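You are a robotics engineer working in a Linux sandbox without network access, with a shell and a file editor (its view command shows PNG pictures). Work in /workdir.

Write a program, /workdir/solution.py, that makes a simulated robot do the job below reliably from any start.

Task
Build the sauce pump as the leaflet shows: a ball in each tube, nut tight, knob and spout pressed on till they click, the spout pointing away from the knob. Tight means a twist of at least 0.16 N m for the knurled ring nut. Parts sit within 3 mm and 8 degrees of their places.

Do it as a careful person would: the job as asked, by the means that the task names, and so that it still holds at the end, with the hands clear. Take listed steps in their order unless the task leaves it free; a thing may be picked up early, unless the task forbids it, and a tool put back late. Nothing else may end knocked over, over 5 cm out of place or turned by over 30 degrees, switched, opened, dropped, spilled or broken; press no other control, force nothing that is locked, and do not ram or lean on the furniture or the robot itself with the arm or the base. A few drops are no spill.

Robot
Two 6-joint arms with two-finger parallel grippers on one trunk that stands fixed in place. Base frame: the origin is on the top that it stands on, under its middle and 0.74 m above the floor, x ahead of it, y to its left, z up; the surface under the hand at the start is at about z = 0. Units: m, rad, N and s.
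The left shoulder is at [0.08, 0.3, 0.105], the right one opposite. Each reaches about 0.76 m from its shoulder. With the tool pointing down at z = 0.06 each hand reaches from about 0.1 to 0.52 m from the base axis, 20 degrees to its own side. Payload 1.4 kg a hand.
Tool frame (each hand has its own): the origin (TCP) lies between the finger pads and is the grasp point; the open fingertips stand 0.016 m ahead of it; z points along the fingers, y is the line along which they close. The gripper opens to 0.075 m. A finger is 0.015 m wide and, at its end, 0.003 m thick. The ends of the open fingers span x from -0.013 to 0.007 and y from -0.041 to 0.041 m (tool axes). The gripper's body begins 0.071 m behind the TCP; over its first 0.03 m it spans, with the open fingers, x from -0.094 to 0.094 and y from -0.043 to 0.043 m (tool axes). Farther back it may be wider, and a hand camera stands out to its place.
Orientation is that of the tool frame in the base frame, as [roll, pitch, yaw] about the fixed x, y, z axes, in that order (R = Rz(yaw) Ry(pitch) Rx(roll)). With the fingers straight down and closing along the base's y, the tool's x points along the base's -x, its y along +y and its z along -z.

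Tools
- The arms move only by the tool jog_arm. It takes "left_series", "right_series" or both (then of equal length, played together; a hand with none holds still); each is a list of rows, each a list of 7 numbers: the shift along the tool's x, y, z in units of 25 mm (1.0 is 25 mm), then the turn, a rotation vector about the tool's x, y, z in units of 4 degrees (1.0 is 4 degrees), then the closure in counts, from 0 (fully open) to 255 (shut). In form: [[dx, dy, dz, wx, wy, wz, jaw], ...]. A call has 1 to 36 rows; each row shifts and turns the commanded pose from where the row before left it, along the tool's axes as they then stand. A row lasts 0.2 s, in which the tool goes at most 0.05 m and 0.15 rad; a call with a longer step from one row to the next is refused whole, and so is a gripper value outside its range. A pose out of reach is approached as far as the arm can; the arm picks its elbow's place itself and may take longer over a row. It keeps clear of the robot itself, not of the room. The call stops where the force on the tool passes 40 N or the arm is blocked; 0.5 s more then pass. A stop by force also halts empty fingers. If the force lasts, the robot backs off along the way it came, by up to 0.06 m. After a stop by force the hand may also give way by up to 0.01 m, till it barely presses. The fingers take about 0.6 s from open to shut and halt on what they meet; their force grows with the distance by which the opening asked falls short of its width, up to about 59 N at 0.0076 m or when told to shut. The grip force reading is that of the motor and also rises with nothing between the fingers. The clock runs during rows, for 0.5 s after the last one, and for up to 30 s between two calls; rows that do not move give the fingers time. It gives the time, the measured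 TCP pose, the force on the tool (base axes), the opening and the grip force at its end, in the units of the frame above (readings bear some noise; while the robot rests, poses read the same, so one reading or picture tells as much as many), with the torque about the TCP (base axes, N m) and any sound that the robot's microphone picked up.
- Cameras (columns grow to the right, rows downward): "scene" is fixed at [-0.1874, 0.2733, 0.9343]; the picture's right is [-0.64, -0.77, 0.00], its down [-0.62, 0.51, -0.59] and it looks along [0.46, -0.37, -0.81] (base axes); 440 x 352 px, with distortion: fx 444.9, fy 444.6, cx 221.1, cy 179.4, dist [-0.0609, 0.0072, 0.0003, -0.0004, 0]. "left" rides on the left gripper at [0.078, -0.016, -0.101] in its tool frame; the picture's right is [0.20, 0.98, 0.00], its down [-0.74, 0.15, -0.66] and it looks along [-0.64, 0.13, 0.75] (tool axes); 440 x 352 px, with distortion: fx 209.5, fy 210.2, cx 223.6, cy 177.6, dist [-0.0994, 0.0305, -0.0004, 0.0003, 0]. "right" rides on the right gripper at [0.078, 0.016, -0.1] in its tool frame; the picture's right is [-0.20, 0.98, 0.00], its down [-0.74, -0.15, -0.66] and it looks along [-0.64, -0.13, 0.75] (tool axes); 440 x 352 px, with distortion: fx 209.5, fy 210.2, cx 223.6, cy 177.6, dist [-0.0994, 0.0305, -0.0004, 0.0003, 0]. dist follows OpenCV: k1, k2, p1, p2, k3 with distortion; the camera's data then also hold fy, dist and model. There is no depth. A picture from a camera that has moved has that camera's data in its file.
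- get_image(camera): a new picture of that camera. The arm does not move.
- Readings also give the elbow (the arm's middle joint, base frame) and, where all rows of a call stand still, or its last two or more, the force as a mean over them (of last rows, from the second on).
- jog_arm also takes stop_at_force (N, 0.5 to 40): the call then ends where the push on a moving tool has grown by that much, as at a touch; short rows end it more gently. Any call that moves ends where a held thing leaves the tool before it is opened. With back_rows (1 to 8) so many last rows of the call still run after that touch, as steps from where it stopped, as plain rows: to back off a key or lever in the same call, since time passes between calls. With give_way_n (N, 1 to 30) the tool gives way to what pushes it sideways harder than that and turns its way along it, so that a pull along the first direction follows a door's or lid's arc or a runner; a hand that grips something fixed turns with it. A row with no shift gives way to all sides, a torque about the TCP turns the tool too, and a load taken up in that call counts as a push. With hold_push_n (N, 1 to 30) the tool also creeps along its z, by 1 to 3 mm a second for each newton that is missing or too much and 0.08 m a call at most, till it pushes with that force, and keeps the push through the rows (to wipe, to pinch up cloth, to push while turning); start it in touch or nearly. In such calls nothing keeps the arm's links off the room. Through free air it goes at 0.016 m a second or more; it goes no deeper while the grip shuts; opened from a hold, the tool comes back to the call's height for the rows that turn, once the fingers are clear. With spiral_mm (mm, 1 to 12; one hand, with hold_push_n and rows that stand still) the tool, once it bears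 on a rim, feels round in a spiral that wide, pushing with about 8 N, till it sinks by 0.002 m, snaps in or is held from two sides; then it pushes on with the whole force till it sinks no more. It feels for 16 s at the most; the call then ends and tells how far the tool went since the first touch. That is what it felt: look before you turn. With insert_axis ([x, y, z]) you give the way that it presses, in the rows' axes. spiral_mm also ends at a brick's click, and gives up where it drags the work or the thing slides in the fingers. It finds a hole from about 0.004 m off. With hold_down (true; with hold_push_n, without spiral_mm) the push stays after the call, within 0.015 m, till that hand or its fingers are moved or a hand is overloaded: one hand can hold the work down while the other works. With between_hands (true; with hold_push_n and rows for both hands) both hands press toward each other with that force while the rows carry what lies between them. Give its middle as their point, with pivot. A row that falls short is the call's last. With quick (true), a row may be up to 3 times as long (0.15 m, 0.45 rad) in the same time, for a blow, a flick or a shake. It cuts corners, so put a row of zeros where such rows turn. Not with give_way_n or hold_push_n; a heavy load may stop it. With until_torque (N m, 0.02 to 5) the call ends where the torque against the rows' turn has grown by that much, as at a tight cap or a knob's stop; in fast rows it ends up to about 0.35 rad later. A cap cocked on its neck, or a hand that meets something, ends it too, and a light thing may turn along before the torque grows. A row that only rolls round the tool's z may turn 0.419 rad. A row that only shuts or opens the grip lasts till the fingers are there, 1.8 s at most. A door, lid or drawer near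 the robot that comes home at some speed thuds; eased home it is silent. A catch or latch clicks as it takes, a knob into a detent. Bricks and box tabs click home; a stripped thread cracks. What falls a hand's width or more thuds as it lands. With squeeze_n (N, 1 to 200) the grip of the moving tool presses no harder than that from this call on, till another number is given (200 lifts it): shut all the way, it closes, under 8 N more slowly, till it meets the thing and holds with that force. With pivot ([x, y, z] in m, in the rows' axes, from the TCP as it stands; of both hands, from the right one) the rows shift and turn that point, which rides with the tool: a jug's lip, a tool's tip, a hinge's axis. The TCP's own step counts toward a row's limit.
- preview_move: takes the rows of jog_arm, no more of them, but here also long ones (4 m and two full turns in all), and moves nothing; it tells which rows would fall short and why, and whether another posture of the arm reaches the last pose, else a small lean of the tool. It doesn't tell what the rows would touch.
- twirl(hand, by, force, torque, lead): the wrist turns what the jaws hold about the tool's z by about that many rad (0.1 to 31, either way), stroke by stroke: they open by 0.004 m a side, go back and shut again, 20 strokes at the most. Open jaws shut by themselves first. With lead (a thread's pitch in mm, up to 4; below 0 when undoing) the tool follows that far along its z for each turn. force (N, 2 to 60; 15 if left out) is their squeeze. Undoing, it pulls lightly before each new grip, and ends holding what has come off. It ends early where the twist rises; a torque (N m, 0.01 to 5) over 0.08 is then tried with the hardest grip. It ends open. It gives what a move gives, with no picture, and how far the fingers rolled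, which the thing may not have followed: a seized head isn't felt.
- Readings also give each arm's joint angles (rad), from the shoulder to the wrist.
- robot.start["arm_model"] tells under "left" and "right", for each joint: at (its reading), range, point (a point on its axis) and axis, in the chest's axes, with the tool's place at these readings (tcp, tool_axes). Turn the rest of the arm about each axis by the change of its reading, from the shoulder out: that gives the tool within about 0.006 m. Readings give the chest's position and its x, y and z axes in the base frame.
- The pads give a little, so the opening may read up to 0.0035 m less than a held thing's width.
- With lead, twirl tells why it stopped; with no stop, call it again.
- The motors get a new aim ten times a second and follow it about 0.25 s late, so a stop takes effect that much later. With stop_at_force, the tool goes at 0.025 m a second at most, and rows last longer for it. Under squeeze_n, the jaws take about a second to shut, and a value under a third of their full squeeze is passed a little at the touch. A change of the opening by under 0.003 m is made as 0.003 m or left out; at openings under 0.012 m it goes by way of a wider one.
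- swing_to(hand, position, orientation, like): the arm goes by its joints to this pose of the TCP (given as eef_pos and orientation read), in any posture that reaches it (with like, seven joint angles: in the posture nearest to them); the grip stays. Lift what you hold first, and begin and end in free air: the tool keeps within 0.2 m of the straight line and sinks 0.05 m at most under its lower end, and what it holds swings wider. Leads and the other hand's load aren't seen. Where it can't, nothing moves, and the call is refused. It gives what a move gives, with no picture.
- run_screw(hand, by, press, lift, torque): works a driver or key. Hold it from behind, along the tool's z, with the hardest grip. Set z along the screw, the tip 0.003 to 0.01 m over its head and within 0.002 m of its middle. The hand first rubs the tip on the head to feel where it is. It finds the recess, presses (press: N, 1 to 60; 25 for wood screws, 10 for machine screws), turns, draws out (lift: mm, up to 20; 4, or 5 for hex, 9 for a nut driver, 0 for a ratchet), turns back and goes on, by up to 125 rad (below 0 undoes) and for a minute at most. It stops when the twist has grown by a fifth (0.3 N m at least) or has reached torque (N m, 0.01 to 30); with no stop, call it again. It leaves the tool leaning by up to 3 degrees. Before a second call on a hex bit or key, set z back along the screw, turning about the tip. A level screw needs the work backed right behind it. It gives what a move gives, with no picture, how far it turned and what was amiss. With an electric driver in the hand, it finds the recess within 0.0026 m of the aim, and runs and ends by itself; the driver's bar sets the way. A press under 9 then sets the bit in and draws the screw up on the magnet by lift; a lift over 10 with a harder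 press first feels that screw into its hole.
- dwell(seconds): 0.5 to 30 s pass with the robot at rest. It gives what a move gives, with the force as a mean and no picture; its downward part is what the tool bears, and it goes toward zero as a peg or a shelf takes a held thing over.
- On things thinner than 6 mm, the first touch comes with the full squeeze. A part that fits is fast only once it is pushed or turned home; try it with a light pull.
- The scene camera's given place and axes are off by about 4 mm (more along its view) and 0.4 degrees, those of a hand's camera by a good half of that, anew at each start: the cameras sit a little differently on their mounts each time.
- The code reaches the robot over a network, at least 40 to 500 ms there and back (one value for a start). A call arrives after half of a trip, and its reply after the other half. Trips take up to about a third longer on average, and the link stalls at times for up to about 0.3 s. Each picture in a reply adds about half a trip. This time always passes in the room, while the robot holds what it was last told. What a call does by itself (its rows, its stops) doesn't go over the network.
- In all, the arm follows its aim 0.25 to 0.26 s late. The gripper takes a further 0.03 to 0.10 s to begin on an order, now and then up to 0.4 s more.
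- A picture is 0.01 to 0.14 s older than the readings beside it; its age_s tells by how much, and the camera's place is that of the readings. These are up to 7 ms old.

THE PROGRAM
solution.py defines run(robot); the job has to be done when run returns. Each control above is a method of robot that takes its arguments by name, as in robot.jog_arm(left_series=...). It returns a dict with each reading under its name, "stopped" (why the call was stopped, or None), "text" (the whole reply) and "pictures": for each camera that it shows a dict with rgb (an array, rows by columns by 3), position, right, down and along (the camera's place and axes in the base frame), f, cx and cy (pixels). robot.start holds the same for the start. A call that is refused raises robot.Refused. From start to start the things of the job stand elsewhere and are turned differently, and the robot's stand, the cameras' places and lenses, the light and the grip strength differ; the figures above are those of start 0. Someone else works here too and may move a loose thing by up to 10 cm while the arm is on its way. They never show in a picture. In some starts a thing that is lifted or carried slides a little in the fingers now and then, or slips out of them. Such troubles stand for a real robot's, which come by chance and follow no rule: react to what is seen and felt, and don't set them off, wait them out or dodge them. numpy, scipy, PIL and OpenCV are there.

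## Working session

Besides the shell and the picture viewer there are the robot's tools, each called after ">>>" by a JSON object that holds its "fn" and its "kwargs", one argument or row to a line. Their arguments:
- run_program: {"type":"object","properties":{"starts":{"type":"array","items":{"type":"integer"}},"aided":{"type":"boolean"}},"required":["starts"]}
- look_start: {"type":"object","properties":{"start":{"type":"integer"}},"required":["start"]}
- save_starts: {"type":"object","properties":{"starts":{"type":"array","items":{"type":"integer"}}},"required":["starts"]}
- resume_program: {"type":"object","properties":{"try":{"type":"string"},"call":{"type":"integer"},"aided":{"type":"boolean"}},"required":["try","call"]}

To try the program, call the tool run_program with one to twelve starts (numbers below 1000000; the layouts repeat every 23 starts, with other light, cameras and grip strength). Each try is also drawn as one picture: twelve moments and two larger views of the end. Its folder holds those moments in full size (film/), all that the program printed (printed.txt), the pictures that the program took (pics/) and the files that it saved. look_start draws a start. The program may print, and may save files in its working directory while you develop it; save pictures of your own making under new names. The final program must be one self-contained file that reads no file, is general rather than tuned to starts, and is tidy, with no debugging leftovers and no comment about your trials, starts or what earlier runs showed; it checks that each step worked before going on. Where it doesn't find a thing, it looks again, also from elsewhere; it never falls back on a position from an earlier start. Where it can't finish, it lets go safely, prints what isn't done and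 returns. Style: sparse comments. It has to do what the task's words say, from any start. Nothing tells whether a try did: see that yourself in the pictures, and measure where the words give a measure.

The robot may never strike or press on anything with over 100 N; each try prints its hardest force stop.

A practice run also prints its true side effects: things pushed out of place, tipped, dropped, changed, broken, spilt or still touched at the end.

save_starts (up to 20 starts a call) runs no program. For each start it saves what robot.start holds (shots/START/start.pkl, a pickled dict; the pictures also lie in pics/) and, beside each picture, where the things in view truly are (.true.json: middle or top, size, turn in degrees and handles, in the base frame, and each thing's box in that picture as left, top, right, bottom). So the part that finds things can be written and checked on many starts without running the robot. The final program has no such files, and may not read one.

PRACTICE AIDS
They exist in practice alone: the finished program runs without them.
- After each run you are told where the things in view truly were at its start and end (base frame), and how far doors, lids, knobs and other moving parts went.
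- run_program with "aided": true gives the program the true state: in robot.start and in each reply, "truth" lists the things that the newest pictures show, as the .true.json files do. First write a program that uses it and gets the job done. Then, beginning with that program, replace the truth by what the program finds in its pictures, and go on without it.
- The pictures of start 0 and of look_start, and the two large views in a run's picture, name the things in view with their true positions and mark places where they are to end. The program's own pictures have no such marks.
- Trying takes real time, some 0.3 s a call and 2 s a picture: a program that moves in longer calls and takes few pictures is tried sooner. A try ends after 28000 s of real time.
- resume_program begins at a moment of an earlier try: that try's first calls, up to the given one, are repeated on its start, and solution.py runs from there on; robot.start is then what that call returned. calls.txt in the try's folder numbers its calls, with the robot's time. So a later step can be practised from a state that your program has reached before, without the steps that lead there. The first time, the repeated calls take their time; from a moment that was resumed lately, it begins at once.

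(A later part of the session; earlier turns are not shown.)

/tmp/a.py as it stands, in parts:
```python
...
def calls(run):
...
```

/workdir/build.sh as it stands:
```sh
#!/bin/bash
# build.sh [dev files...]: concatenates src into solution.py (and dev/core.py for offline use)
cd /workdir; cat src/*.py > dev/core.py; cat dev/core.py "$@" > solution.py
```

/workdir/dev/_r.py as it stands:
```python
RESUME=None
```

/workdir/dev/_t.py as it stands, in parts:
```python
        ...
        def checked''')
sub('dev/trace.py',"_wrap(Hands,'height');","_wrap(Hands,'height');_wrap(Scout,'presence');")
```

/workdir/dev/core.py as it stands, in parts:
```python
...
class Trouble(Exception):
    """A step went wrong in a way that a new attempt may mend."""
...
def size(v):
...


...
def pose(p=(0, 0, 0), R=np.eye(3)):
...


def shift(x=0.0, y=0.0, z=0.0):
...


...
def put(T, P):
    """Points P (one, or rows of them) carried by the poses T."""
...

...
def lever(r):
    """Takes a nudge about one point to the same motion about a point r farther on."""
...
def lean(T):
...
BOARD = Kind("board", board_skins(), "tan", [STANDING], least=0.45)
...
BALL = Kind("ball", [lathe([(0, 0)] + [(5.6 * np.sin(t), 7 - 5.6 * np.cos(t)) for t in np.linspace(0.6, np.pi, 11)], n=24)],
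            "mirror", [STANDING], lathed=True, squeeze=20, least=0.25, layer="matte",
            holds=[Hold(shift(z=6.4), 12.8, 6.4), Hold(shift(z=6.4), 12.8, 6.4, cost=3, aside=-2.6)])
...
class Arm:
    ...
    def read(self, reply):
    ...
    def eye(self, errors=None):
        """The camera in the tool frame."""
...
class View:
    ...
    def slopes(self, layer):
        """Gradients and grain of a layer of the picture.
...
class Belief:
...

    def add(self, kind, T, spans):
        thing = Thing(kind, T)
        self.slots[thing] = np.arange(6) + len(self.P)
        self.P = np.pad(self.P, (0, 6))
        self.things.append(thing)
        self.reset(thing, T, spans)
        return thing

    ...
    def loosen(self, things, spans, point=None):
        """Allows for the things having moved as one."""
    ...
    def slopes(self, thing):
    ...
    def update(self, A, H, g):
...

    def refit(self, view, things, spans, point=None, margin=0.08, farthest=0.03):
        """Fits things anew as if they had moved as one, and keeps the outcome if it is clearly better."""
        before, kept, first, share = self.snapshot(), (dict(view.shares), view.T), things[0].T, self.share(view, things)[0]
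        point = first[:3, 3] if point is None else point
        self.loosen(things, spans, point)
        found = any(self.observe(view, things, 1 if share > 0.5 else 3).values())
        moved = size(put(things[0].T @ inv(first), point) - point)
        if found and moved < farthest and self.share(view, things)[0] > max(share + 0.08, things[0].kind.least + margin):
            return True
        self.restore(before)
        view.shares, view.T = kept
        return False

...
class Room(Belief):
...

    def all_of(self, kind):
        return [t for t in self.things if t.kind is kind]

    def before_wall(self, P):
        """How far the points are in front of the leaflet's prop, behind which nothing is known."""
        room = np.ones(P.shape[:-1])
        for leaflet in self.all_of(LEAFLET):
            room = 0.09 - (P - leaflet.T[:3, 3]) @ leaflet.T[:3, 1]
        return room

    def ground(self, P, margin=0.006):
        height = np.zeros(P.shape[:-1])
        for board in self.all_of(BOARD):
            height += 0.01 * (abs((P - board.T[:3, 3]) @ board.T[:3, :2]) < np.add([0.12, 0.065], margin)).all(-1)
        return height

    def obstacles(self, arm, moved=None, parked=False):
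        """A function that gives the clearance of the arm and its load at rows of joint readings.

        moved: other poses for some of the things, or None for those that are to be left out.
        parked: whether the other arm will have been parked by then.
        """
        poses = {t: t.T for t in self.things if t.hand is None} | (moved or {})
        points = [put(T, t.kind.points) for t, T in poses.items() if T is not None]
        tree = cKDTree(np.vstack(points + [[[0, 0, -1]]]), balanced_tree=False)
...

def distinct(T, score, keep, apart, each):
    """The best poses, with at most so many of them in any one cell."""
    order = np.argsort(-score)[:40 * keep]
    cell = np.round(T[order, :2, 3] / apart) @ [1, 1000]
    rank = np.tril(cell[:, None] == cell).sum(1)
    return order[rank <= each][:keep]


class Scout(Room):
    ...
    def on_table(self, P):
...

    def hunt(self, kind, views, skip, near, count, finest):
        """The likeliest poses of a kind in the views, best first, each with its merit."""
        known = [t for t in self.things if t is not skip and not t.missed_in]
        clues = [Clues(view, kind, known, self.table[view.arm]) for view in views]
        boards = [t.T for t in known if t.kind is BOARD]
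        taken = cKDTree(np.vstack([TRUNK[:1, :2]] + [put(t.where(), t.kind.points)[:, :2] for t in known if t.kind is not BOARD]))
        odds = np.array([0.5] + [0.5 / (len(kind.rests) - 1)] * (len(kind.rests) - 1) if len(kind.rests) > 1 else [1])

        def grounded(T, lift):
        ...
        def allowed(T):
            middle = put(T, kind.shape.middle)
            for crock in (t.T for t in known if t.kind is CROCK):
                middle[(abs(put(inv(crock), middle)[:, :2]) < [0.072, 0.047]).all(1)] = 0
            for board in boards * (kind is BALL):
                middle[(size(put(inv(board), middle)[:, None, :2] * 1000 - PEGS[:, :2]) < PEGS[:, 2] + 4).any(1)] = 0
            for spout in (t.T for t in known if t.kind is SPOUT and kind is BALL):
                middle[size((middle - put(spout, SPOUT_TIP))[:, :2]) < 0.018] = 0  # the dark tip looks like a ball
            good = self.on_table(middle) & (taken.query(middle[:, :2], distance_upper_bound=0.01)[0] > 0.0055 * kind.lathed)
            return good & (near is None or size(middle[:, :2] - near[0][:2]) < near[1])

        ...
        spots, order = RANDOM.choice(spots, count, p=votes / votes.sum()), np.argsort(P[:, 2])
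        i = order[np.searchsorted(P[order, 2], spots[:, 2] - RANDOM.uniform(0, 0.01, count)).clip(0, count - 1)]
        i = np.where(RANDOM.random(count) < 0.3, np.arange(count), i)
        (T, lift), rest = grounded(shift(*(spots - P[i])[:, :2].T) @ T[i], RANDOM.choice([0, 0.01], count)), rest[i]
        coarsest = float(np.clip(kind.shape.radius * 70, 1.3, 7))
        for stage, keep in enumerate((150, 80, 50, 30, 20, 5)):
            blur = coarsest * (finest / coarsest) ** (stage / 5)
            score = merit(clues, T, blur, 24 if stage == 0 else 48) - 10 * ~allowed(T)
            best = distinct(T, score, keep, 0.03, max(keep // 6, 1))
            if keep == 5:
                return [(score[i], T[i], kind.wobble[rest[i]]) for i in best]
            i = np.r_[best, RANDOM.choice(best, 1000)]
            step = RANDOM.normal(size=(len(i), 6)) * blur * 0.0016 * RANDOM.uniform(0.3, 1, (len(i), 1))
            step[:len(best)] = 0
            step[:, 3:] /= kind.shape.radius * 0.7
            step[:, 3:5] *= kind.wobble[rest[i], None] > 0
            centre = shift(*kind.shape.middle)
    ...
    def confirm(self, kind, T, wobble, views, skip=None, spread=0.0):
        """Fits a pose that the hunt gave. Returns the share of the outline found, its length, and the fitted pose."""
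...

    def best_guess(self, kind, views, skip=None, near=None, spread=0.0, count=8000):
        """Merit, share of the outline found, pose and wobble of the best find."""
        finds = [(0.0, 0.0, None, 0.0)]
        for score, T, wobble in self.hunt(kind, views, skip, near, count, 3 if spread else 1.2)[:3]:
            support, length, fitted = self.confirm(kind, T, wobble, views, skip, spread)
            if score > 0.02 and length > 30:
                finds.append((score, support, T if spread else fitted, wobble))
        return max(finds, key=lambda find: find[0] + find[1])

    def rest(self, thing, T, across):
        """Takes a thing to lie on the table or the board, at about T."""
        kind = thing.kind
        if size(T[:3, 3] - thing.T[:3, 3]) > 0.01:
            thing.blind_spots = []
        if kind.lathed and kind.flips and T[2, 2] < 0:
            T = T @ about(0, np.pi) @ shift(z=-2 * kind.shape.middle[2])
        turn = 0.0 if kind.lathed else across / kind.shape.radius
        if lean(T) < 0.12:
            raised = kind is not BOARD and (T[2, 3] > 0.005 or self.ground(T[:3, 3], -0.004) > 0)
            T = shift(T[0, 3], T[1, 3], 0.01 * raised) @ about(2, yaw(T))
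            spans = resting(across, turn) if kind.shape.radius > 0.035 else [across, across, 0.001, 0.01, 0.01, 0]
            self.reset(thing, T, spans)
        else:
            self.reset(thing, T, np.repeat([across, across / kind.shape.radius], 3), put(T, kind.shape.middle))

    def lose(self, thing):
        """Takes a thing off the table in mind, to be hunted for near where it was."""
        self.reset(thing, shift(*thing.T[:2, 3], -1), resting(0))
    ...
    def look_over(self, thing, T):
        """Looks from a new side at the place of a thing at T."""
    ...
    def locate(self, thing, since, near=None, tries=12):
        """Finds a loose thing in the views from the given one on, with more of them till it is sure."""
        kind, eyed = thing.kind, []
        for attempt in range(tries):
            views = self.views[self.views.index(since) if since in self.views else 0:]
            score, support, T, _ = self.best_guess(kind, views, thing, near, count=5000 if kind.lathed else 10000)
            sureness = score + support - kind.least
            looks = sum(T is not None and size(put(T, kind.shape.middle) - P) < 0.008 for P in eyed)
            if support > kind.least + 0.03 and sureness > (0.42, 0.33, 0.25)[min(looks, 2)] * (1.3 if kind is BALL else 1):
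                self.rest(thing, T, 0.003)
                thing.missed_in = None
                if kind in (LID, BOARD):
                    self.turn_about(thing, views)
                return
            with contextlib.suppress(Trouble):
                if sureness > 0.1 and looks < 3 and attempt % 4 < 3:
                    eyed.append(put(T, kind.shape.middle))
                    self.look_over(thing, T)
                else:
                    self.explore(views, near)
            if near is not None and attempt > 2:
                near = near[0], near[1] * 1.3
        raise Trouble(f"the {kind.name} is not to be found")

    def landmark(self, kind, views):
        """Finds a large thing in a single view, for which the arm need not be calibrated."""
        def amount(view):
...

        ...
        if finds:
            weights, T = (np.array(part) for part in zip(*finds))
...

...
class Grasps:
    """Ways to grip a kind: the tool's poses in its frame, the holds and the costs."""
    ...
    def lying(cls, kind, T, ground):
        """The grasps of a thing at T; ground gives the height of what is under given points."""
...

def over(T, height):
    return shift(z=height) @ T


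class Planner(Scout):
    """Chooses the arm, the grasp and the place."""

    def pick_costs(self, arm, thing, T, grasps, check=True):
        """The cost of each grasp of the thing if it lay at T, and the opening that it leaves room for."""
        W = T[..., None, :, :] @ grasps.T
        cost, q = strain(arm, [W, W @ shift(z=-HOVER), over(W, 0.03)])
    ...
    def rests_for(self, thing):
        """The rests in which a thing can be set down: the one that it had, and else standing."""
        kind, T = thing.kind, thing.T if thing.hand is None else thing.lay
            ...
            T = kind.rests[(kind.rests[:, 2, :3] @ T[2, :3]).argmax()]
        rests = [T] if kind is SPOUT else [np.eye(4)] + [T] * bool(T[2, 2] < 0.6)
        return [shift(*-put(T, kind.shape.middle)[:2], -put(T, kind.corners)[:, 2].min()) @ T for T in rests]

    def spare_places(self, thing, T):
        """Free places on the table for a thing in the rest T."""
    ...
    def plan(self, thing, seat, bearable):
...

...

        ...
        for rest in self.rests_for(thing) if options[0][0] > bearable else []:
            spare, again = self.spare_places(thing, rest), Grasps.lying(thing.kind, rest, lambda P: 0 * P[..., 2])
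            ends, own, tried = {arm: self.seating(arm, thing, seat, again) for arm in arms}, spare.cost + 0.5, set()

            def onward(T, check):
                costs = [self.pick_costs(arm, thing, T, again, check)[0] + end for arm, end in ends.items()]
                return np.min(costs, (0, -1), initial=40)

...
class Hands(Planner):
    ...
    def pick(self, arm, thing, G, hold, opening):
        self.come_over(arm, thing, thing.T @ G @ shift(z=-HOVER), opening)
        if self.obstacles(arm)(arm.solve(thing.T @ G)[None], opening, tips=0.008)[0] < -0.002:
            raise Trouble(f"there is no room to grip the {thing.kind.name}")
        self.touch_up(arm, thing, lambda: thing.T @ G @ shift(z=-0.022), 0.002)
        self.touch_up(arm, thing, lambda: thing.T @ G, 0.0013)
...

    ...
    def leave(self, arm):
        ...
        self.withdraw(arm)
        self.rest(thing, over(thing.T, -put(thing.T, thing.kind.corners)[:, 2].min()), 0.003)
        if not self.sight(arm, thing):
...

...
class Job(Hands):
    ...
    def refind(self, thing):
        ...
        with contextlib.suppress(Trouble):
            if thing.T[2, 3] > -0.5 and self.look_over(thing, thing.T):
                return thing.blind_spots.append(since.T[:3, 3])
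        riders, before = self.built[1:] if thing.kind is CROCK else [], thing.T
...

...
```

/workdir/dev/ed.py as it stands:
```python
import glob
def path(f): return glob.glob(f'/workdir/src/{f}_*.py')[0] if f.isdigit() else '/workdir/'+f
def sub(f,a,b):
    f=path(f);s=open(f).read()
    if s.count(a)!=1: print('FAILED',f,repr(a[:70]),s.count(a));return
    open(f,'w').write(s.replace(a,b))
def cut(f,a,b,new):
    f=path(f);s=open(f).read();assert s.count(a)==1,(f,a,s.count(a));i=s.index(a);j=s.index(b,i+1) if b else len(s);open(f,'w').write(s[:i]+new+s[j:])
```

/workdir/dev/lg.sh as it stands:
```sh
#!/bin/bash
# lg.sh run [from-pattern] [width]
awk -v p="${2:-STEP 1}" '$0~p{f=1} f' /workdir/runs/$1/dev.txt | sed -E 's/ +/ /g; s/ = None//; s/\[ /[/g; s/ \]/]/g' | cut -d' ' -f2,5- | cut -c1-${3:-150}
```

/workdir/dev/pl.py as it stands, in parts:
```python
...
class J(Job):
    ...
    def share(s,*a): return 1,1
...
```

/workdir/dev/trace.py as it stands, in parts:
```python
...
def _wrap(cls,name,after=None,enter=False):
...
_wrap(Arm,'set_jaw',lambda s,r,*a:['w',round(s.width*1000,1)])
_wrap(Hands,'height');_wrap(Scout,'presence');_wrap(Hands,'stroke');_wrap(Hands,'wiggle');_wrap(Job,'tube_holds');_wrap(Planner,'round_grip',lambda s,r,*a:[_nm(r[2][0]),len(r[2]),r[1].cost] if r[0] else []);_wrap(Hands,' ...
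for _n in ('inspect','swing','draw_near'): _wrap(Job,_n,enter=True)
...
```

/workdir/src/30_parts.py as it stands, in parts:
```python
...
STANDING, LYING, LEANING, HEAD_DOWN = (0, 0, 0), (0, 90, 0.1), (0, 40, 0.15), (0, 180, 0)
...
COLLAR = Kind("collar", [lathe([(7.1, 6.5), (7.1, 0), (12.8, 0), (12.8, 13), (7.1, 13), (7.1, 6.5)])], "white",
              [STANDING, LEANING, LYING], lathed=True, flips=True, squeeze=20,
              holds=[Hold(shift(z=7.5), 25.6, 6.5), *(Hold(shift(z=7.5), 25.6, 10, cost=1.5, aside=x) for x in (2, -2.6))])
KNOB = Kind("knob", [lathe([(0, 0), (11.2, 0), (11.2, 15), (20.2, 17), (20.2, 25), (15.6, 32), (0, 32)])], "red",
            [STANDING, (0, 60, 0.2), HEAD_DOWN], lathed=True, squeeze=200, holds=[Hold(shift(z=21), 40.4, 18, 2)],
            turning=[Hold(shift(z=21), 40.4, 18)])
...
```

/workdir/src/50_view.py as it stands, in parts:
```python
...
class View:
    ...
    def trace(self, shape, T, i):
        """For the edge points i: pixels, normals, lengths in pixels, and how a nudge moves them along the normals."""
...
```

```bash
cd /workdir; cp -r src dev/src_041; cat > /tmp/e1.py <<'E'
from ed import *
# things that lie about touch the table
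sub('60','''    def refit(self, view, things, spans''','''    def ground(self, P, margin=0.006):
        height = np.zeros(P.shape[:-1])
        for board in self.all_of(BOARD):
            height += 0.01 * (abs((P - board.T[:3, 3]) @ board.T[:3, :2]) < np.add([0.12, 0.065], margin)).all(-1)
        return height

    def weigh_down(self, thing, play=0.0012):
        """Makes use of a thing that lies aslant beside the board having to touch the table."""
        P = put(thing.T, thing.kind.corners)
        low, on_board = P[P[:, 2].argmin()], self.ground(P).mean() > 0.004
        if thing.hand is None and lean(thing.T) > 0.12 and abs(low[2]) < 0.015 and not on_board:
            self.update((lever(low - thing.T[:3, 3]) @ self.slopes(thing))[2:3], np.eye(1) / play ** 2, -low[2:] / play ** 2)

    def refit(self, view, things, spans''')
sub('60','''        self.loosen(things, spans, point)
        found =''','''        self.loosen(things, spans, point)
        self.weigh_down(things[0])
        found =''')
sub('60','''    def add(self, kind, T, spans):''','''    def all_of(self, kind):
        return [t for t in self.things if t.kind is kind]

    def add(self, kind, T, spans):''')
cut('70','    def all_of(self, kind):','    def before_wall','')
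cut('70','    def ground(self, P, margin','    def obstacles','')
sub('80','''put(T, kind.shape.middle))

    def lose(''','''put(T, kind.shape.middle))
            self.weigh_down(thing)

    def lose(''')
# every rest gets a hearing; doubtful places are shunned for a while
sub('80','''def distinct(T, score, keep, apart, each):
    """The best poses, with at most so many of them in any one cell."""
    order = np.argsort(-score)[:40 * keep]
    cell = np.round(T[order, :2, 3] / apart) @ [1, 1000]''','''def distinct(T, rest, score, keep, each):
    """The best poses, with at most so many of them in any one place and rest."""
    order = np.argsort(-score)[:200 * keep // each]
    cell = np.round(T[order, :2, 3] / 0.03) @ [1, 1000] + rest[order] / 10''')
sub('80','distinct(T, score, keep, 0.03, max(keep // 6, 1))','distinct(T, rest, score, keep, max(keep // 8, 1))')
sub('80','def hunt(self, kind, views, skip, near, count, finest):','def hunt(self, kind, views, skip, near, shun, count, finest):')
sub('80','''            good = self.on_table(middle) & (taken.query(middle[:, :2], distance_upper_bound=0.01)[0] > 0.0055 * kind.lathed)
''','''            for place in shun:
                middle[size((middle - place)[:, :2]) < 0.012] = 0
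            apart = 0.016 if kind is BALL and near is None else 0.0055 * kind.lathed  # and so do shadows
            good = self.on_table(middle) & (taken.query(middle[:, :2], distance_upper_bound=0.02)[0] > apart)
''')
sub('80','def best_guess(self, kind, views, skip=None, near=None, spread=0.0, count=8000):','def best_guess(self, kind, views, skip=None, near=None, shun=(), spread=0.0, count=8000):')
sub('80','self.hunt(kind, views, skip, near, count, 3 if spread else 1.2)[:3]:','self.hunt(kind, views, skip, near, shun, count, 3 if spread else 1.2)[:2 + len(kind.rests)]:')
sub('80','''            score, support, T, _ = self.best_guess(kind, views, thing, near, count=5000 if kind.lathed else 10000)
''','''            shun = [P for P in eyed if attempt < 7 and (size(np.array(eyed) - P) < 0.008).sum() > 1]
            score, support, T, _ = self.best_guess(kind, views, thing, near, shun, count=5000 if kind.lathed else 10000)
''')
sub('80','''    def landmark(self''','''    def reconsider(self, thing):
        """Tells whether the newest view shows a round thing in another rest than it was thought to be in, and takes that."""
        kind, views = thing.kind, self.views[-1:]
        if not kind.lathed or len(kind.rests) == 1 or (lean(thing.T) < 0.12 and self.share(views[0], [thing])[0] > 0.45):
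            return False
        _, support, T, _ = self.best_guess(kind, views, thing, (put(thing.T, kind.shape.middle), 0.015), count=3000)
        other = T is not None and abs(lean(T) - lean(thing.T)) > 0.35 and abs(T[:3, 2] @ thing.T[:3, 2]) < 0.94
        if other and support > max(self.confirm(kind, thing.T, lean(thing.T), views, thing)[0], 0.4) + 0.1:
            self.rest(thing, T, 0.003)
            return True
        return False

    def landmark(self''')
E
dev/py /tmp/e1.py 2>&1 | tail; cat dev/py; ./build.sh; cat > dev/rc.py <<'E'
"""rc.py run trouble-pkl kind : hunts offline in a dumped state"""
from util import *
exec(open('/workdir/dev/core.py').read()+open('/workdir/dev/log.py').read(),globals())
np.set_printoptions(precision=3,suppress=True)
E
grep -n "undump" dev/pl.py dev/cc.py | head -3; head -12 dev/cc2.py
```

```text
#!/bin/bash
cd /workdir/dev; OMP_NUM_THREADS=1 OPENBLAS_NUM_THREADS=1 PYTHONPATH=/workdir/dev:$PYTHONPATH exec python "$@"
from util import *
import core as C
from core import *
K={k.name:k for k in vars(C).values() if isinstance(k,Kind)}
D=pickle.load(open('/tmp/cc.pkl','rb'))
class R: pass
def mk(s):
    r=R();r.start=s['start'];arm=Arm(r,s['cam']);arm.width=s['width'];v=View(s['pic'],arm,[]);v.T=s['T'];return v
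def sup(v,shape,T,i,reach=2):
    _,o,w,l=v.evidence(shape,T,i,reach);return w@np.exp(-(o/1.5)**2),l
# step: kind, x, z, the step whose views lack it
S={1:(BODY,0,0,0),5:(PLUNGER,BIG_TUBE,PLUNGER_SEAT,4),6:(LID,0,LID_SEAT,5),7:(NUT,BIG_TUBE,NUT_START,6),9:(COLLAR,BIG_TUBE,COLLAR_SEAT,8),10:(COLLAR,BIG_TUBE,COLLAR_SEAT+.013,9),11:(KNOB,BIG_TUBE,KNOB_SEAT,10),13:(SPOUT,SMALL_TUBE,SPOUT_SEAT,12)}
```

```bash
cd /workdir; cat > /tmp/e2.py <<'E'
from ed import *
sub('60','''        low, on_board = P[P[:, 2].argmin()], self.ground(P).mean() > 0.004
        if thing.hand is None and lean(thing.T) > 0.12 and abs(low[2]) < 0.015 and not on_board:''','''        low = P[P[:, 2].argmin()]
        if thing.hand is None and lean(thing.T) > 0.12 and abs(low[2]) < 0.015 and not self.ground(np.array([low, P.mean(0)])).any():''')
sub('30','[STANDING, (0, 60, 0.2), HEAD_DOWN]','[STANDING, (0, 60, 0.2), LYING, HEAD_DOWN]')
sub('85','''        """The rests in which a thing can be set down: the one that it had, and else standing."""''','''        """The ways to set a thing down: standing, as it lay, or between the two."""''')
sub('85','''[T] * bool(T[2, 2] < 0.6)
''','''[T] * bool(T[2, 2] < 0.6)
        rests += [rest for rest in kind.rests[1:] if kind.lathed and lean(rest) < lean(T) - 0.6]
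''')
sub('85','''def over(T, height):
    return shift(z=height) @ T
''','''def over(T, height):
    return shift(z=height) @ T


def settled(kind, T):
    """How things lie that were let go on the table at the poses T: a leaning collar falls flat."""
    if kind is COLLAR and lean(T).max() < 0.9:
        return pose(put(T, kind.shape.middle) * [1, 1, 0])
    return T
''')
sub('85','''            spare, again = self.spare_places(thing, rest), Grasps.lying(thing.kind, rest, lambda P: 0 * P[..., 2])
''','''            spare = self.spare_places(thing, rest)
            again = Grasps.lying(thing.kind, settled(thing.kind, rest), lambda P: 0 * P[..., 2])
''')
sub('85','''costs = [self.pick_costs(arm, thing, T, again, check)[0] + end for arm, end in ends.items()]''','''costs = [self.pick_costs(arm, thing, settled(thing.kind, T), again, check)[0] + end for arm, end in ends.items()]''')
sub('85','''        self.rest(thing, over(thing.T, -put(thing.T, thing.kind.corners)[:, 2].min()), 0.003)''','''        self.rest(thing, settled(thing.kind, over(thing.T, -put(thing.T, thing.kind.corners)[:, 2].min())), 0.003)''')
sub('85','''HOVER), opening)
        if self.obstacles''','''HOVER), opening)
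        if self.reconsider(thing):
            raise Trouble(f"the {thing.kind.name} lies another way")
        if self.obstacles''')
sub('90','''self.look_over(thing, thing.T):
                return thing.blind_spots.append(since.T[:3, 3])''','''self.look_over(thing, thing.T):
                return self.reconsider(thing) or thing.blind_spots.append(since.T[:3, 3])''')
sub('dev/trace.py',"_wrap(Scout,'presence')","_wrap(Scout,'presence');_wrap(Scout,'reconsider')")
E
dev/py /tmp/e2.py; ./build.sh; cat dev/pl.py; cat dev/fake.py | head -40
```

```text
"""offline dry run of the job with the truth in place of pictures"""
from rp import *
from fake import Fake
import sys,time,traceback
class J(Job):
    def look(s,arm,focus=None): s.views.append(None);return True
    def sight(s,arm,t): s.views.append(None);return True
    def grip(s,arm,thing,G,hold):
        arm.jaw=255*(1-hold.width/OPEN);arm.width=hold.width;thing.lay,thing.hand,thing.hold,thing.contact,arm.held=thing.T,arm,hold,np.zeros(3),thing;thing.T=inv(G)
    def tube_holds(s,*a): return True
    def share(s,*a): return 1,1
    def refit(s,*a,**k): return False
    def presence(s,*a): return 1
    def hush(s): s.arms[0].heard=''
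    def press(s,arm): s.arms[0].heard='snap'
    def inspect(s,t): pass
    def stroke(s,arm,path,tw):
        s.ns=getattr(s,'ns',0)+1;arm.drive(path)
        if s.ns==2: s.one(NUT).T=over(s.one(NUT).T,-.009)
        return s.ns>1,len(path)-1
    def round_grip(s,thing,c,turn):
        arm,h,G=Job.round_grip(s,thing,c,turn);s.note.append(f"R{np.degrees(turn):.0f}"+(f"{arm.name[0]}{180-np.degrees(lean(G[0])):.0f}{'FP'[thing.kind.turning.index(h)]*h.flat}" if arm else 'x'));return arm,h,G
    def round_push(s,thing,c,turn):
        arm,G=Job.round_push(s,thing,c,turn);s.note.append(f"P{np.degrees(turn):.0f}"+(f"{arm.name[0]}{180-np.degrees(lean(G[0])):.0f}" if arm else 'x'));return arm,G
    def locate(s,*a): pass
    def way_to_drag(s,lid):
        arm,W=Job.way_to_drag(s,lid);s.note.append(f"D{arm.name[0]}{180-np.degrees(lean(W[0])):.0f}{put(inv(lid.T)@W[0],.016*UP).round(3)}{arm.solve(W[0]).round(2)}");return arm,W
    def has_hold(s,arm): return True
    def height(s,*a): return 0
    def touch_up(s,arm,thing,goal,tol): arm.drive(arm.line(goal()))
    def plan(s,thing,seat,b):
        r=Job.plan(s,thing,seat,b)
        if thing.hand is None: s.note.append(f"{r[0].name[0]}{180-np.degrees(lean(r[4].poses()[r[5]]@r[1])):.0f}"+('' if r[4] is seat else '~'))
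        return r
def setup(n):
    j=J(Fake(n));j.rim=ConvexHull([[-.05,-.8],[.75,-.8],[.75,.55],[-.05,.55]]).equations;j.note=[]
    for a in j.arms: a.first_view=View(j.robot.start['pictures'][a.name],a,[]);a.usable=True;a.errors[:]=0;a.sag=lambda q:0;a.drive=(lambda a:lambda path,*x,**k:(setattr(a,'goal',np.atleast_2d(path)[-1]),setattr(a,'q',a.goal)))(a);a.set_jaw=(lambda a:lambda o,s=None:(setattr(a,'width',o if s is None else .046),setattr(a,'jaw',255*(1-o/OPEN))))(a);a.aim_known=True
    tr=alltruth(n)
    try: tr=tr+[o for o in pickle.load(open('/workdir/dev/extra.pkl','rb'))[n%23] if not any(p['name']==o['name'] and size(np.subtract(p['centre'],o['centre']))<.004 for p in tr)]
    except Exception: pass
    for o in tr:
        k=KINDS.get(o['name'])
        if k is None: continue
        T=tpose(o)
        if k is BALL: T=shift(*o['centre'][:2],.01*(o['centre'][2]>.012))
        elif o['tilt']>3:
            R=about(2,np.radians(o['yaw']))@about(*((1,np.radians(o['tilt'])) if k is not SPOUT or o['tilt']<60 else (0,np.radians(o['tilt']))))
            T=shift(*(o['centre']-put(R,k.shape.middle)))@R;T=over(T,max(0,-put(T,k.corners)[:,2].min()))
        j.add(k,T,resting(.001))
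    if not j.all_of(LEAFLET): j.add(LEAFLET,shift(.637,-.093)@about(2,np.radians(-75)),resting(.001))
    return j
if __name__=='__main__':
  for n in map(int,sys.argv[1:]):
    j=setup(n);t0=time.time();out=[]
    for name,step in j.steps()[1:]:
        j.note=[]
        try: step()
        except Trouble as e:
            j.note.append('!'+str(e)[4:])
            for a in j.arms:
                if a.held: j.things.remove(a.held);a.held=None
                a.goal=a.q=j.stance(a,0);a.parked=True
        except (ValueError,IndexError) as e: j.note.append('?'+(str(e)[:30] if 'empty' not in str(e) else ''))
        out.append(name[:3]+':'+','.join(j.note))
    print(n,' '.join(out),round(time.time()-t0),flush=True)
"""kinematic stand-in for the robot, to catch errors before a real run"""
from util import *
import core as C, json
from scipy.spatial.transform import Rotation as Ro
class Fake:
    class Refused(Exception): pass
    def __init__(s,n):
        s.start=pickle.load(open(f'/workdir/shots/{n}/start.pkl','rb'));s.t=0;s.w={}
        D=[]
        for f in glob.glob(f'/workdir/shots/{n}/pics/*.true.json'):
            t=json.load(open(f));D+=t if isinstance(t,list) else t['things']
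        s.start['truth']=s.truth=D;s.T={};s.M={}
        for h in ('left','right'):
            s.T[h]=C.pose(s.start[h+'_eef_pos'],Ro.from_euler('xyz',s.start[h+'_orientation']).as_matrix());s.M[h]=C.inv(s.T[h])@C.seen_pose(s.start['pictures'][h]);s.w[h]=.075
    def rep(s):
        r=dict(stopped=None,text='',time=s.t,pictures={})
        for h,T in s.T.items(): r.update({h+'_eef_pos':T[:3,3].tolist(),h+'_orientation':Ro.from_matrix(T[:3,:3]).as_euler('xyz').tolist(),h+'_gripper_width':s.w[h],h+'_wrist_torque':[0,0,0],h+'_joint angles':[0]*7})
        return r
    def swing_to(s,hand,position,orientation,like=None): s.T[hand]=C.pose(position,Ro.from_euler('xyz',orientation).as_matrix());s.t+=1;return s.rep()
    def jog_arm(s,**k):
        for h in s.T:
            for r in k.get(h+'_series',[]):
                r=np.array(r);assert C.size(r[:3])<=2 and C.size(r[3:6])*np.radians(4)<=.15
                s.T[h]=s.T[h]@C.nudge(np.eye(4),r[:6]*np.repeat([.025,np.radians(4)],3));s.t+=.2;s.w[h]=.075*(1-r[6]/255)
        s.t+=.8;return s.rep()
    def get_image(s,camera):
        T=s.T[camera]@s.M[camera];s.t+=.4
        return dict(truth=s.truth,pictures={camera:{**s.start['pictures'][camera],'position':T[:3,3],'right':T[:3,0],'down':T[:3,1],'along':T[:3,2]}})
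if __name__=='__main__':
    import runpy,sys,os;os.chdir('/tmp');r=Fake(int(sys.argv[1]));runpy.run_path('/workdir/solution.py')['run'](r);print('time',r.t)
```

```bash
cd /workdir; cat > mkr.sh <<'E'
#!/bin/bash
# mkr.sh run:pkl:step:call ... : dev build that resumes from whichever state fits the time
cd /workdir; python3 - "$@" > dev/_r.py <<'P'
import sys
R={}
for a in sys.argv[1:]:
    run,pkl,step,call=a.split(':');t=[float(l.split()[1]) for l in open(f'/workdir/runs/{run}/calls.txt') if l.split()[0]==call][0]
    R[t]=(f'/workdir/runs/{run}/{pkl}.pkl',int(step))
print('RESUMES=',R)
P
sed 's/^def run(robot):/def run(robot):\n    RESUME=RESUMES[min(RESUMES,key=lambda t:abs(t-robot.start["time"]))]/' dev/p_main.py > dev/_m.py
./build.sh dev/log.py dev/trace.py dev/_r.py dev/_m.py; cat dev/_r.py
E
chmod +x mkr.sh; ./mkr.sh 041_start324:state11:11:656 041_start324:trouble804:11:804 041_start315:state10:10:524; grep -E "^(656|804) " runs/041_start324/calls.txt;  grep -E "^(524) " runs/041_start315/calls.txt; grep -E "STEP 11|^ *804 .*TROUBLE" runs/041_start324/dev.txt
```

```text
RESUMES= {1469.0: ('/workdir/runs/041_start324/state11.pkl', 11), 1778.2: ('/workdir/runs/041_start324/trouble804.pkl', 11), 1261.7: ('/workdir/runs/041_start315/state10.pkl', 10)}
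656 1469.0 s get_image
804 1778.2 s get_image
524 1261.7 s get_image
 656 1468.7 130.1  ==== STEP 11 knob on
 804 1778.0 158.6  TROUBLE the knob does not come into a good grip
```

>>> {"fn": "resume_program", "kwargs": {
  "try": "041_start315",
  "call": 524,
  "aided": true
}}

```text
start 315: the program ran to its end; ended at 1771 s after 204 calls; force stops 0; side effects: none; picture: runs/042_start315/film.png
truly, at the start (base frame, m): sauce crock middle [0.18, -0.136, 0.055], turned -93.0 degrees; pump body middle [0.261, 0.0, 0.065], turned -68.0 degrees; valve ball middle [0.395, -0.156, 0.007], turned -17.0 degrees; valve ball middle [0.396, -0.392, 0.017], turned -165.0 degrees; pump spring middle [0.227, -0.397, 0.025], turned 118.0 degrees; plunger middle [0.357, 0.025, 0.058], turned -86.0 degrees; pump lid middle [0.383, 0.189, 0.009], turned 32.0 degrees; portion collar middle [0.365, -0.608, 0.012], turned -59.0 degrees; portion collar middle [0.538, -0.354, 0.007], turned 106.0 degrees; knurled ring nut middle [0.21, 0.127, 0.012], turned 69.0 degrees; pump knob middle [0.314, -0.207, 0.016], turned 76.0 degrees; pump spout middle [0.478, -0.457, 0.015], turned -88.0 degrees; parts board middle [0.411, -0.464, 0.014], turned -71.0 degrees; leaflet middle [0.637, -0.093, 0.133], turned -75.0 degrees
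truly, at the end (base frame, m): sauce crock middle [0.18, -0.136, 0.055], turned -93.0 degrees; plunger middle [0.179, -0.166, 0.148], turned -64.0 degrees; pump lid middle [0.18, -0.137, 0.119], turned 86.0 degrees; portion collar middle [0.179, -0.166, 0.166], turned 136.0 degrees; portion collar middle [0.179, -0.166, 0.153], turned -150.0 degrees; knurled ring nut middle [0.179, -0.166, 0.134], turned 43.0 degrees; pump knob middle [0.179, -0.166, 0.209], turned 101.0 degrees; pump spout middle [0.185, -0.069, 0.158], turned 87.0 degrees; parts board middle [0.411, -0.464, 0.014], turned -71.0 degrees
cpu 52 calls 204 []
```

>>> {"fn": "resume_program", "kwargs": {
  "try": "041_start324",
  "call": 656,
  "aided": true
}}

```text
start 324: the program ran to its end; ended at 1875 s after 190 calls; force stops 2, the hardest at 44 N; side effects: none; picture: runs/043_start324/film.png
truly, at the start (base frame, m): sauce crock middle [0.491, 0.14, 0.055], turned -137.0 degrees; pump body middle [0.688, 0.406, 0.065], turned -103.0 degrees; valve ball middle [0.346, 0.283, 0.007], turned 72.0 degrees; pump spring middle [0.158, 0.259, 0.025], turned -152.0 degrees; plunger middle [0.639, 0.244, 0.058], turned 164.0 degrees; pump lid middle [0.824, 0.197, 0.009], turned 120.0 degrees; portion collar middle [0.325, -0.044, 0.007], turned -8.0 degrees; portion collar middle [0.375, 0.214, 0.007], turned 76.0 degrees; knurled ring nut middle [0.486, 0.305, 0.012], turned -125.0 degrees; pump knob middle [0.368, 0.011, 0.016], turned -135.0 degrees; pump spout middle [0.245, 0.311, 0.013], turned -150.0 degrees; parts board middle [0.217, 0.067, 0.014], turned -158.0 degrees; leaflet middle [0.543, -0.142, 0.133], turned -165.0 degrees
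truly, at the end (base frame, m): sauce crock middle [0.491, 0.14, 0.055], turned -137.0 degrees; pump body middle [0.491, 0.141, 0.073], turned 42.0 degrees; plunger middle [0.469, 0.12, 0.148], turned 137.0 degrees; pump lid middle [0.489, 0.141, 0.119], turned 41.0 degrees; portion collar middle [0.469, 0.121, 0.166], turned -107.0 degrees; portion collar middle [0.469, 0.12, 0.153], turned 99.0 degrees; knurled ring nut middle [0.468, 0.121, 0.134], turned -147.0 degrees; pump knob middle [0.35, 0.102, 0.022], turned -13.0 degrees; pump spout middle [0.245, 0.311, 0.013], turned -150.0 degrees; parts board middle [0.217, 0.067, 0.014], turned -158.0 degrees; leaflet middle [0.543, -0.142, 0.133], turned -165.0 degrees
failed knob clicked
cpu 23 calls 190 ['11:knob has moved', '12:left arm stopped in row 3 (left hand): t', '12:fingers missed the knob', '12:fingers missed the knob', '12:fingers missed the knob', '12:fingers missed the knob', '12:fingers missed the knob', '12:left arm stopped in row 2 (left hand): t']
```

>>> {"fn": "resume_program", "kwargs": {
  "try": "041_start324",
  "call": 804,
  "aided": true
}}

```text
start 324: the program ran to its end; ended at 2418 s after 239 calls; force stops 0; side effects: none; picture: runs/044_start324/film.png
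truly, at the start (base frame, m): sauce crock middle [0.491, 0.14, 0.055], turned -137.0 degrees; pump body middle [0.688, 0.406, 0.065], turned -103.0 degrees; valve ball middle [0.346, 0.283, 0.007], turned 72.0 degrees; pump spring middle [0.158, 0.259, 0.025], turned -152.0 degrees; plunger middle [0.639, 0.244, 0.058], turned 164.0 degrees; pump lid middle [0.824, 0.197, 0.009], turned 120.0 degrees; portion collar middle [0.325, -0.044, 0.007], turned -8.0 degrees; portion collar middle [0.375, 0.214, 0.007], turned 76.0 degrees; knurled ring nut middle [0.486, 0.305, 0.012], turned -125.0 degrees; pump knob middle [0.368, 0.011, 0.016], turned -135.0 degrees; pump spout middle [0.245, 0.311, 0.013], turned -150.0 degrees; parts board middle [0.217, 0.067, 0.014], turned -158.0 degrees; leaflet middle [0.543, -0.142, 0.133], turned -165.0 degrees
truly, at the end (base frame, m): sauce crock middle [0.491, 0.14, 0.055], turned -137.0 degrees; pump body middle [0.49, 0.14, 0.073], turned 40.0 degrees; plunger middle [0.467, 0.119, 0.148], turned 138.0 degrees; pump lid middle [0.49, 0.139, 0.119], turned 42.0 degrees; portion collar middle [0.467, 0.119, 0.166], turned -116.0 degrees; portion collar middle [0.467, 0.12, 0.153], turned 92.0 degrees; knurled ring nut middle [0.467, 0.12, 0.134], turned -149.0 degrees; pump spout middle [0.245, 0.311, 0.013], turned -150.0 degrees; parts board middle [0.217, 0.067, 0.014], turned -158.0 degrees; leaflet middle [0.544, -0.144, 0.133], turned -165.0 degrees
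failed knob on
cpu 141 calls 239 ['11:knob has moved', '11:knob is not to be found', '11:knob is not to be found', '11:knob is not to be found', '11:knob is not to be found', '11:knob is not to be found', '11:knob is not to be found', '11:knob is not to be found']
```

```bash
cd /workdir; dev/lg.sh 042_start315 "STEP 10" 150 | grep -v -E "height|sink" | head -42; echo ------; dev/lg.sh 043_start324 "STEP 11" 150 | grep -v -E "height|sink" | head -70
```

```text
0 ==== STEP 10 second collar
2 plan collar seat 6 = (right T[1.6 -4.8 5.5]l90y108 . 0.046 spare 90) T[1.6 -4.8 5.5]l90y108
2 > pick right collar T[1.6 -4.8 5.5]l90y108 . 0.046
4 look right collar = True boar+66 coll+67/0.5mm P0
4 best_guess collar . collar (. 0.015) = (0.266 0.657 T[359.8 -612.4 11.6]l90y121 0.100)
4 reconsider collar = False
6 reach T[364.2 -609.6 39.5]l180y-150 0.002 miss [-0.9 0.3 0.4] bias [-2. -2. 2. -4. 2. -4.]
7 look right collar = True boar+59 coll+74/0.2mm P0
8 reach T[364.1 -609.7 17.4]l180y-150 0.001 miss [-0.5 0.5 -0.7] bias [-2. -2. 2. -4. 2. -4.]
9 look right collar = True boar+56 coll+72/0.3mm P0
10 set_jaw 0 20 w 22.8
12 look right collar = True boar+60 coll+61/0.3mm P0 held T[5.5 0.1 6.1]l90y-90
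12 plan collar seat 20 = (right T[2. -5.8 5.5]l90y104 . 0.000 spare 120) T[2. -5.8 5.5]l90y104
12 > lower right spare 120
14 look right collar = True croc+51 coll+55/0.1mm P51 held T[5.5 0.1 6.1]l90y-90
16 reach T[283.5 23.2 44.8]l180y-35 0.002 miss [-1.2 -1.1 -0.2] bias [0. -8. 6. -3. 0. -1.]
17 look right collar = True croc+49 coll+56/0.1mm P49 held T[5.5 0.1 6.]l90y-90
18 reach T[283.5 23.3 44.8]l180y-35 0.002 miss [-0.8 -1.2 -1.3] bias [0. -8. 6. -3. 0. -1.]
19 look right collar = True croc+51 coll+59/0.1mm P51 held T[5.6 0.2 6.]l90y-90
20 reach T[283.5 23.3 44.8]l180y-35 0.002 miss [-1.2 0.8 0.7] bias [0. -8. 6. -3. 0. -1.]
21 look right collar = True croc+50 coll+62/0.1mm P50 held T[5.6 0.2 5.9]l90y-90
24 reach T[283.4 23.4 23.7]l180y-35 0.002 miss [0. 1.7 0.4] bias [2. -3. 0. -1. 2. 2.]
25 look right collar = True croc+50 coll+67/0.0mm P50 held T[5.6 0.2 6.]l90y-90
27 > release right 0.046
28 set_jaw 0.046 w 45.8
30 look right collar = True croc+48 coll+69/1.8mm P48
30 plan collar seat 8 = (left T[3.6 -10.8 15.2]l135y109 . 0.046 seat 2) T[3.6 -10.8 15.2]l135y109
30 > pick left collar T[3.6 -10.8 15.2]l135y109 . 0.046
33 look left collar = True leaf+88 croc+49 knob+38 lid+65 spou+32 coll+55/1.3mm P56
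33 best_guess collar . collar (. 0.015) = (0.169 0.565 T[289. 22.8 11.8]l91y-125 0.150)
33 reconsider collar = False
35 reach T[265.6 39.7 38.2]l135y145 0.002 miss [0.5 -0.2 0.5] bias [-2. -2. -1. -1. 3. -1.]
36 look left collar = True leaf+84 boar+47 croc+38 knob+51 lid+41 spou+31 coll+57/0.3mm P38
37 reach T[278.5 30.6 22.5]l135y145 0.001 miss [-0.3 -0.7 0.5] bias [-2. -2. -1. -1. 3. -1.]
38 look left collar = True leaf+81 croc+63 knob+53 spou+36 coll+57/0.5mm P63
39 reach T[278.7 30.4 22.3]l135y145 0.001 miss [-0.9 -0.3 0.5] bias [-2. -2. -1. -1. 3. -1.]
40 look left collar = True leaf+83 boar+46 croc+57 knob+58 spou+42 coll+59/0.2mm P57
41 set_jaw 0 20 w 22.6
43 look left collar = True leaf+86 boar+52 croc+39 knob+57 spou+37 coll+46/0.5mm P39 held T[-3.4 0. 18.5]l135y103
43 plan collar seat 20 = (left T[3.4 -10.2 15.5]l135y109 . 0.000 seat 2) T[3.4 -10.2 15.5]l135y109
43 > lower left seat 2
45 look left collar = True boar+67 knob+79 lid+79 plun+34 nut+81 coll+64 coll+56/0.2mm P73 held T[-3.5 0.1 18.4]l134y103
------
0 ==== STEP 11 knob on
1 plan knob seat 6 = (left T[0.1 -0.4 23.8]l142y-74 . 0.060 seat 21) T[0.1 -0.4 23.8]l142y-74
1 > pick left knob T[0.1 -0.4 23.8]l142y-74 . 0.060
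4 look left knob leaf+95 boar+66 croc+46 P46
4 !! pick the knob has moved
4 TROUBLE the knob has moved
5 > look_over knob T[366. -3.1 10.6]l52y-177
7 REFIT knob 0.29>0.40 [1.1 -1.1 -1.3 -3.8 -3.1 2.7]
7 look left knob = True leaf+90 boar+63 croc+44 lid+56 plun+46 nut+52 coll+47 coll+47 P51
7 look_over knob T[366. -3.1 10.6]l52y-177 = True
7 best_guess knob . knob (. 0.015) = (0.452 0.464 T[361.9 12.6 1.7]l0y129 0.000)
7 reconsider knob = False
7 plan knob seat 6 = (left T[-0.1 0.3 23.8]l128y-71 . 0.060 seat 20) T[-0.1 0.3 23.8]l128y-71
7 > pick left knob T[-0.1 0.3 23.8]l128y-71 . 0.060
9 look left knob = True leaf+91 boar+78 croc+42 knob+36/0.8mm P42
9 best_guess knob . knob (. 0.015) = (0.467 0.457 T[361.1 13. 3.8]l0y151 0.000)
9 reconsider knob = False
10 reach T[360.6 16.7 45.]l175y108 0.002 miss [0.7 -1.2 0.9] bias [0. 0. 0. 0. 0. 0.]
11 look left knob = True boar+73 croc+50 knob+33/0.7mm P50
15 reach T[361.3 14.8 22.5]l175y108 0.001 miss [0.8 0.6 -0.1] bias [1. -2. -5. 0. 2. 1.]
16 look left knob = True boar+77 croc+45 knob+32/0.3mm P45
17 set_jaw 0 200 w 40.6
19 look left knob = True boar+78 croc+49 knob+37/1.1mm P49 held T[-19. 0.1 15.4]l128y-78
19 plan knob seat 20 = (left T[-0.1 0.5 24.4]l128y-71 . 0.000 seat 20) T[-0.1 0.5 24.4]l128y-71
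19 > lower left seat 20
22 look left knob = True leaf+96 boar+68 lid+77 nut+79 coll+62 knob+32/0.3mm P72 held T[-19.2 0.1 15.6]l128y-78
26 reach T[463.9 119.2 234.2]l128y-91 0.001 miss [0.2 0.2 0.2] bias [1. -5. 1. -5. -4. 3.]
27 look left knob = True leaf+96 boar+68 lid+82 nut+79 coll+54 coll+54 knob+31/0.2mm P76 held T[-19.4 0.1 15.7]l128y-78
31 reach T[463.9 119.2 234.3]l128y-91 0.001 miss [-0.8 -0.8 -1.3] bias [-1. -0. -9. 5. -1. -4.]
32 look left knob leaf+96 boar+69 lid+80 nut+78 coll+73 P76 held T[-19.4 0.1 15.7]l128y-78
35 wiggle left T[463.9 119.1 225.4]l128y-91 0.002 0 0 2
38 wiggle left T[463.9 119.1 225.2]l128y-91 0.003 0 0.100 3
41 wiggle left T[463.9 119.1 225.4]l128y-91 0.001 0.070 0 4
44 wiggle left T[463.9 119.1 225.]l128y-91 0.003 0.100 0.100 4
47 look left knob leaf+97 boar+70 lid+44 nut+76 coll+48 coll+48 P54 held T[-19.4 0.1 15.7]l128y-78
47 REFIT crock 0.54>0.77 [0.5 -0.8 0. 0. 0. -1.8]
51 reach T[463.7 118.9 234.3]l128y-92 0.001 miss [1.7 -0.4 -1.8] bias [-3. -8. 2. -2. -4. -4.]
52 look left knob leaf+97 boar+69 lid+81 nut+80 coll+54 coll+54 P75 held T[-19.4 0.1 15.7]l128y-78
56 reach T[463.7 118.9 234.3]l128y-92 0.001 miss [1.4 0.5 0.7] bias [1. -3. 4. 0. -4. -0.]
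57 look left knob = True leaf+97 boar+69 lid+81 nut+79 coll+47 coll+47 knob+37/0.3mm P75 held T[-19.5 0.1 16.]l128y-78
61 reach T[463.8 119. 234.6]l128y-92 0.001 miss [-0.9 -0.6 -0.3] bias [0. -4. 3. -8. -3. 5.]
62 look left knob = True leaf+97 boar+69 lid+82 nut+75 coll+63 knob+34/0.1mm P78 held T[-19.6 0.1 16.1]l128y-78
65 wiggle left T[463.8 119. 225.2]l128y-92 0.002 0 0 2
67 > release left 0.052
68 set_jaw 0.052 w 52.8
70 look left knob leaf+97 boar+68 lid+70 nut+64 coll+22 P49
70 REFIT knob 0.20>0.43 [-2. 1.5 7.1 4.5 2.5 -0.]
70 presence . knob . = 0.440
70 > look_over knob T[463.7 117.7 193.4]l0y-21
72 look left knob boar+63 lid+72 body+42 nut+65 coll+88 spou+28 P56
72 presence . knob . = 0.213
72 > look_over knob T[463.6 117.8 193.4]l0y-21
74 look left knob = True leaf+94 boar+64 lid+71 body+34 nut+61 coll+42 coll+42 spou+34 knob+39/2.2mm P56
74 look_over knob T[463.6 117.8 193.4]l0y-21 = True
74 presence . knob . = 0.395
74 truth crock [0.491, 0.14] [0.0, 0.11] y-137 t0 | body [0.491, 0.14] [0.008, 0.138] y41 t0 | spring [0.467, 0.119] [0.04, 0.09] y31 t0 | plunger [0.
74 ==== STEP 12 knob clicked
76 round_grip knob T[464. 116.4 194.2]l0y0 0.000 = (left . .) T[-1.6 0.7 20.]l150y158 1 0.0
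78 look left knob = False leaf+94 lid+55 body+38 plun+54 nut+69 coll+41 coll+41 knob-13/0.5mm P48
79 reach T[462.5 117.7 214.2]l150y158 0.002 miss [0.4 0. -0.8] bias [0. 0. 0. 0. 0. 0.]
80 look left knob = False leaf+95 lid+51 body+35 plun+62 nut+64 coll+37 coll+37 knob-12/0.1mm P45
81 set_jaw 0 200 w 40.3
81 > press left
94 TEXT stopped in row 3 (left hand): the force on the tool passed its limit at 44 N (the readings are from after the stop); the commanded pose is now
94 !! press the left arm stopped in row 3 (left hand): the force on the tool passed its limit at 44 N (the readings are from after the stop); the comm
94 > release left 0.060
95 set_jaw 0.060 w 60.2
96 TROUBLE the left arm stopped in row 3 (left hand): the force on the tool passed its limit at 44 N (the readings are from after the stop); the comma
97 round_grip knob T[450.3 122.8 108.9]l0y0 0.000 = (left . .) T[-1.6 0.7 20.]l150y158 1 0.0
99 look left knob = True leaf+96 croc+37 lid+33 plun+44 nut+46 coll+28 knob+37/0.4mm P35
```

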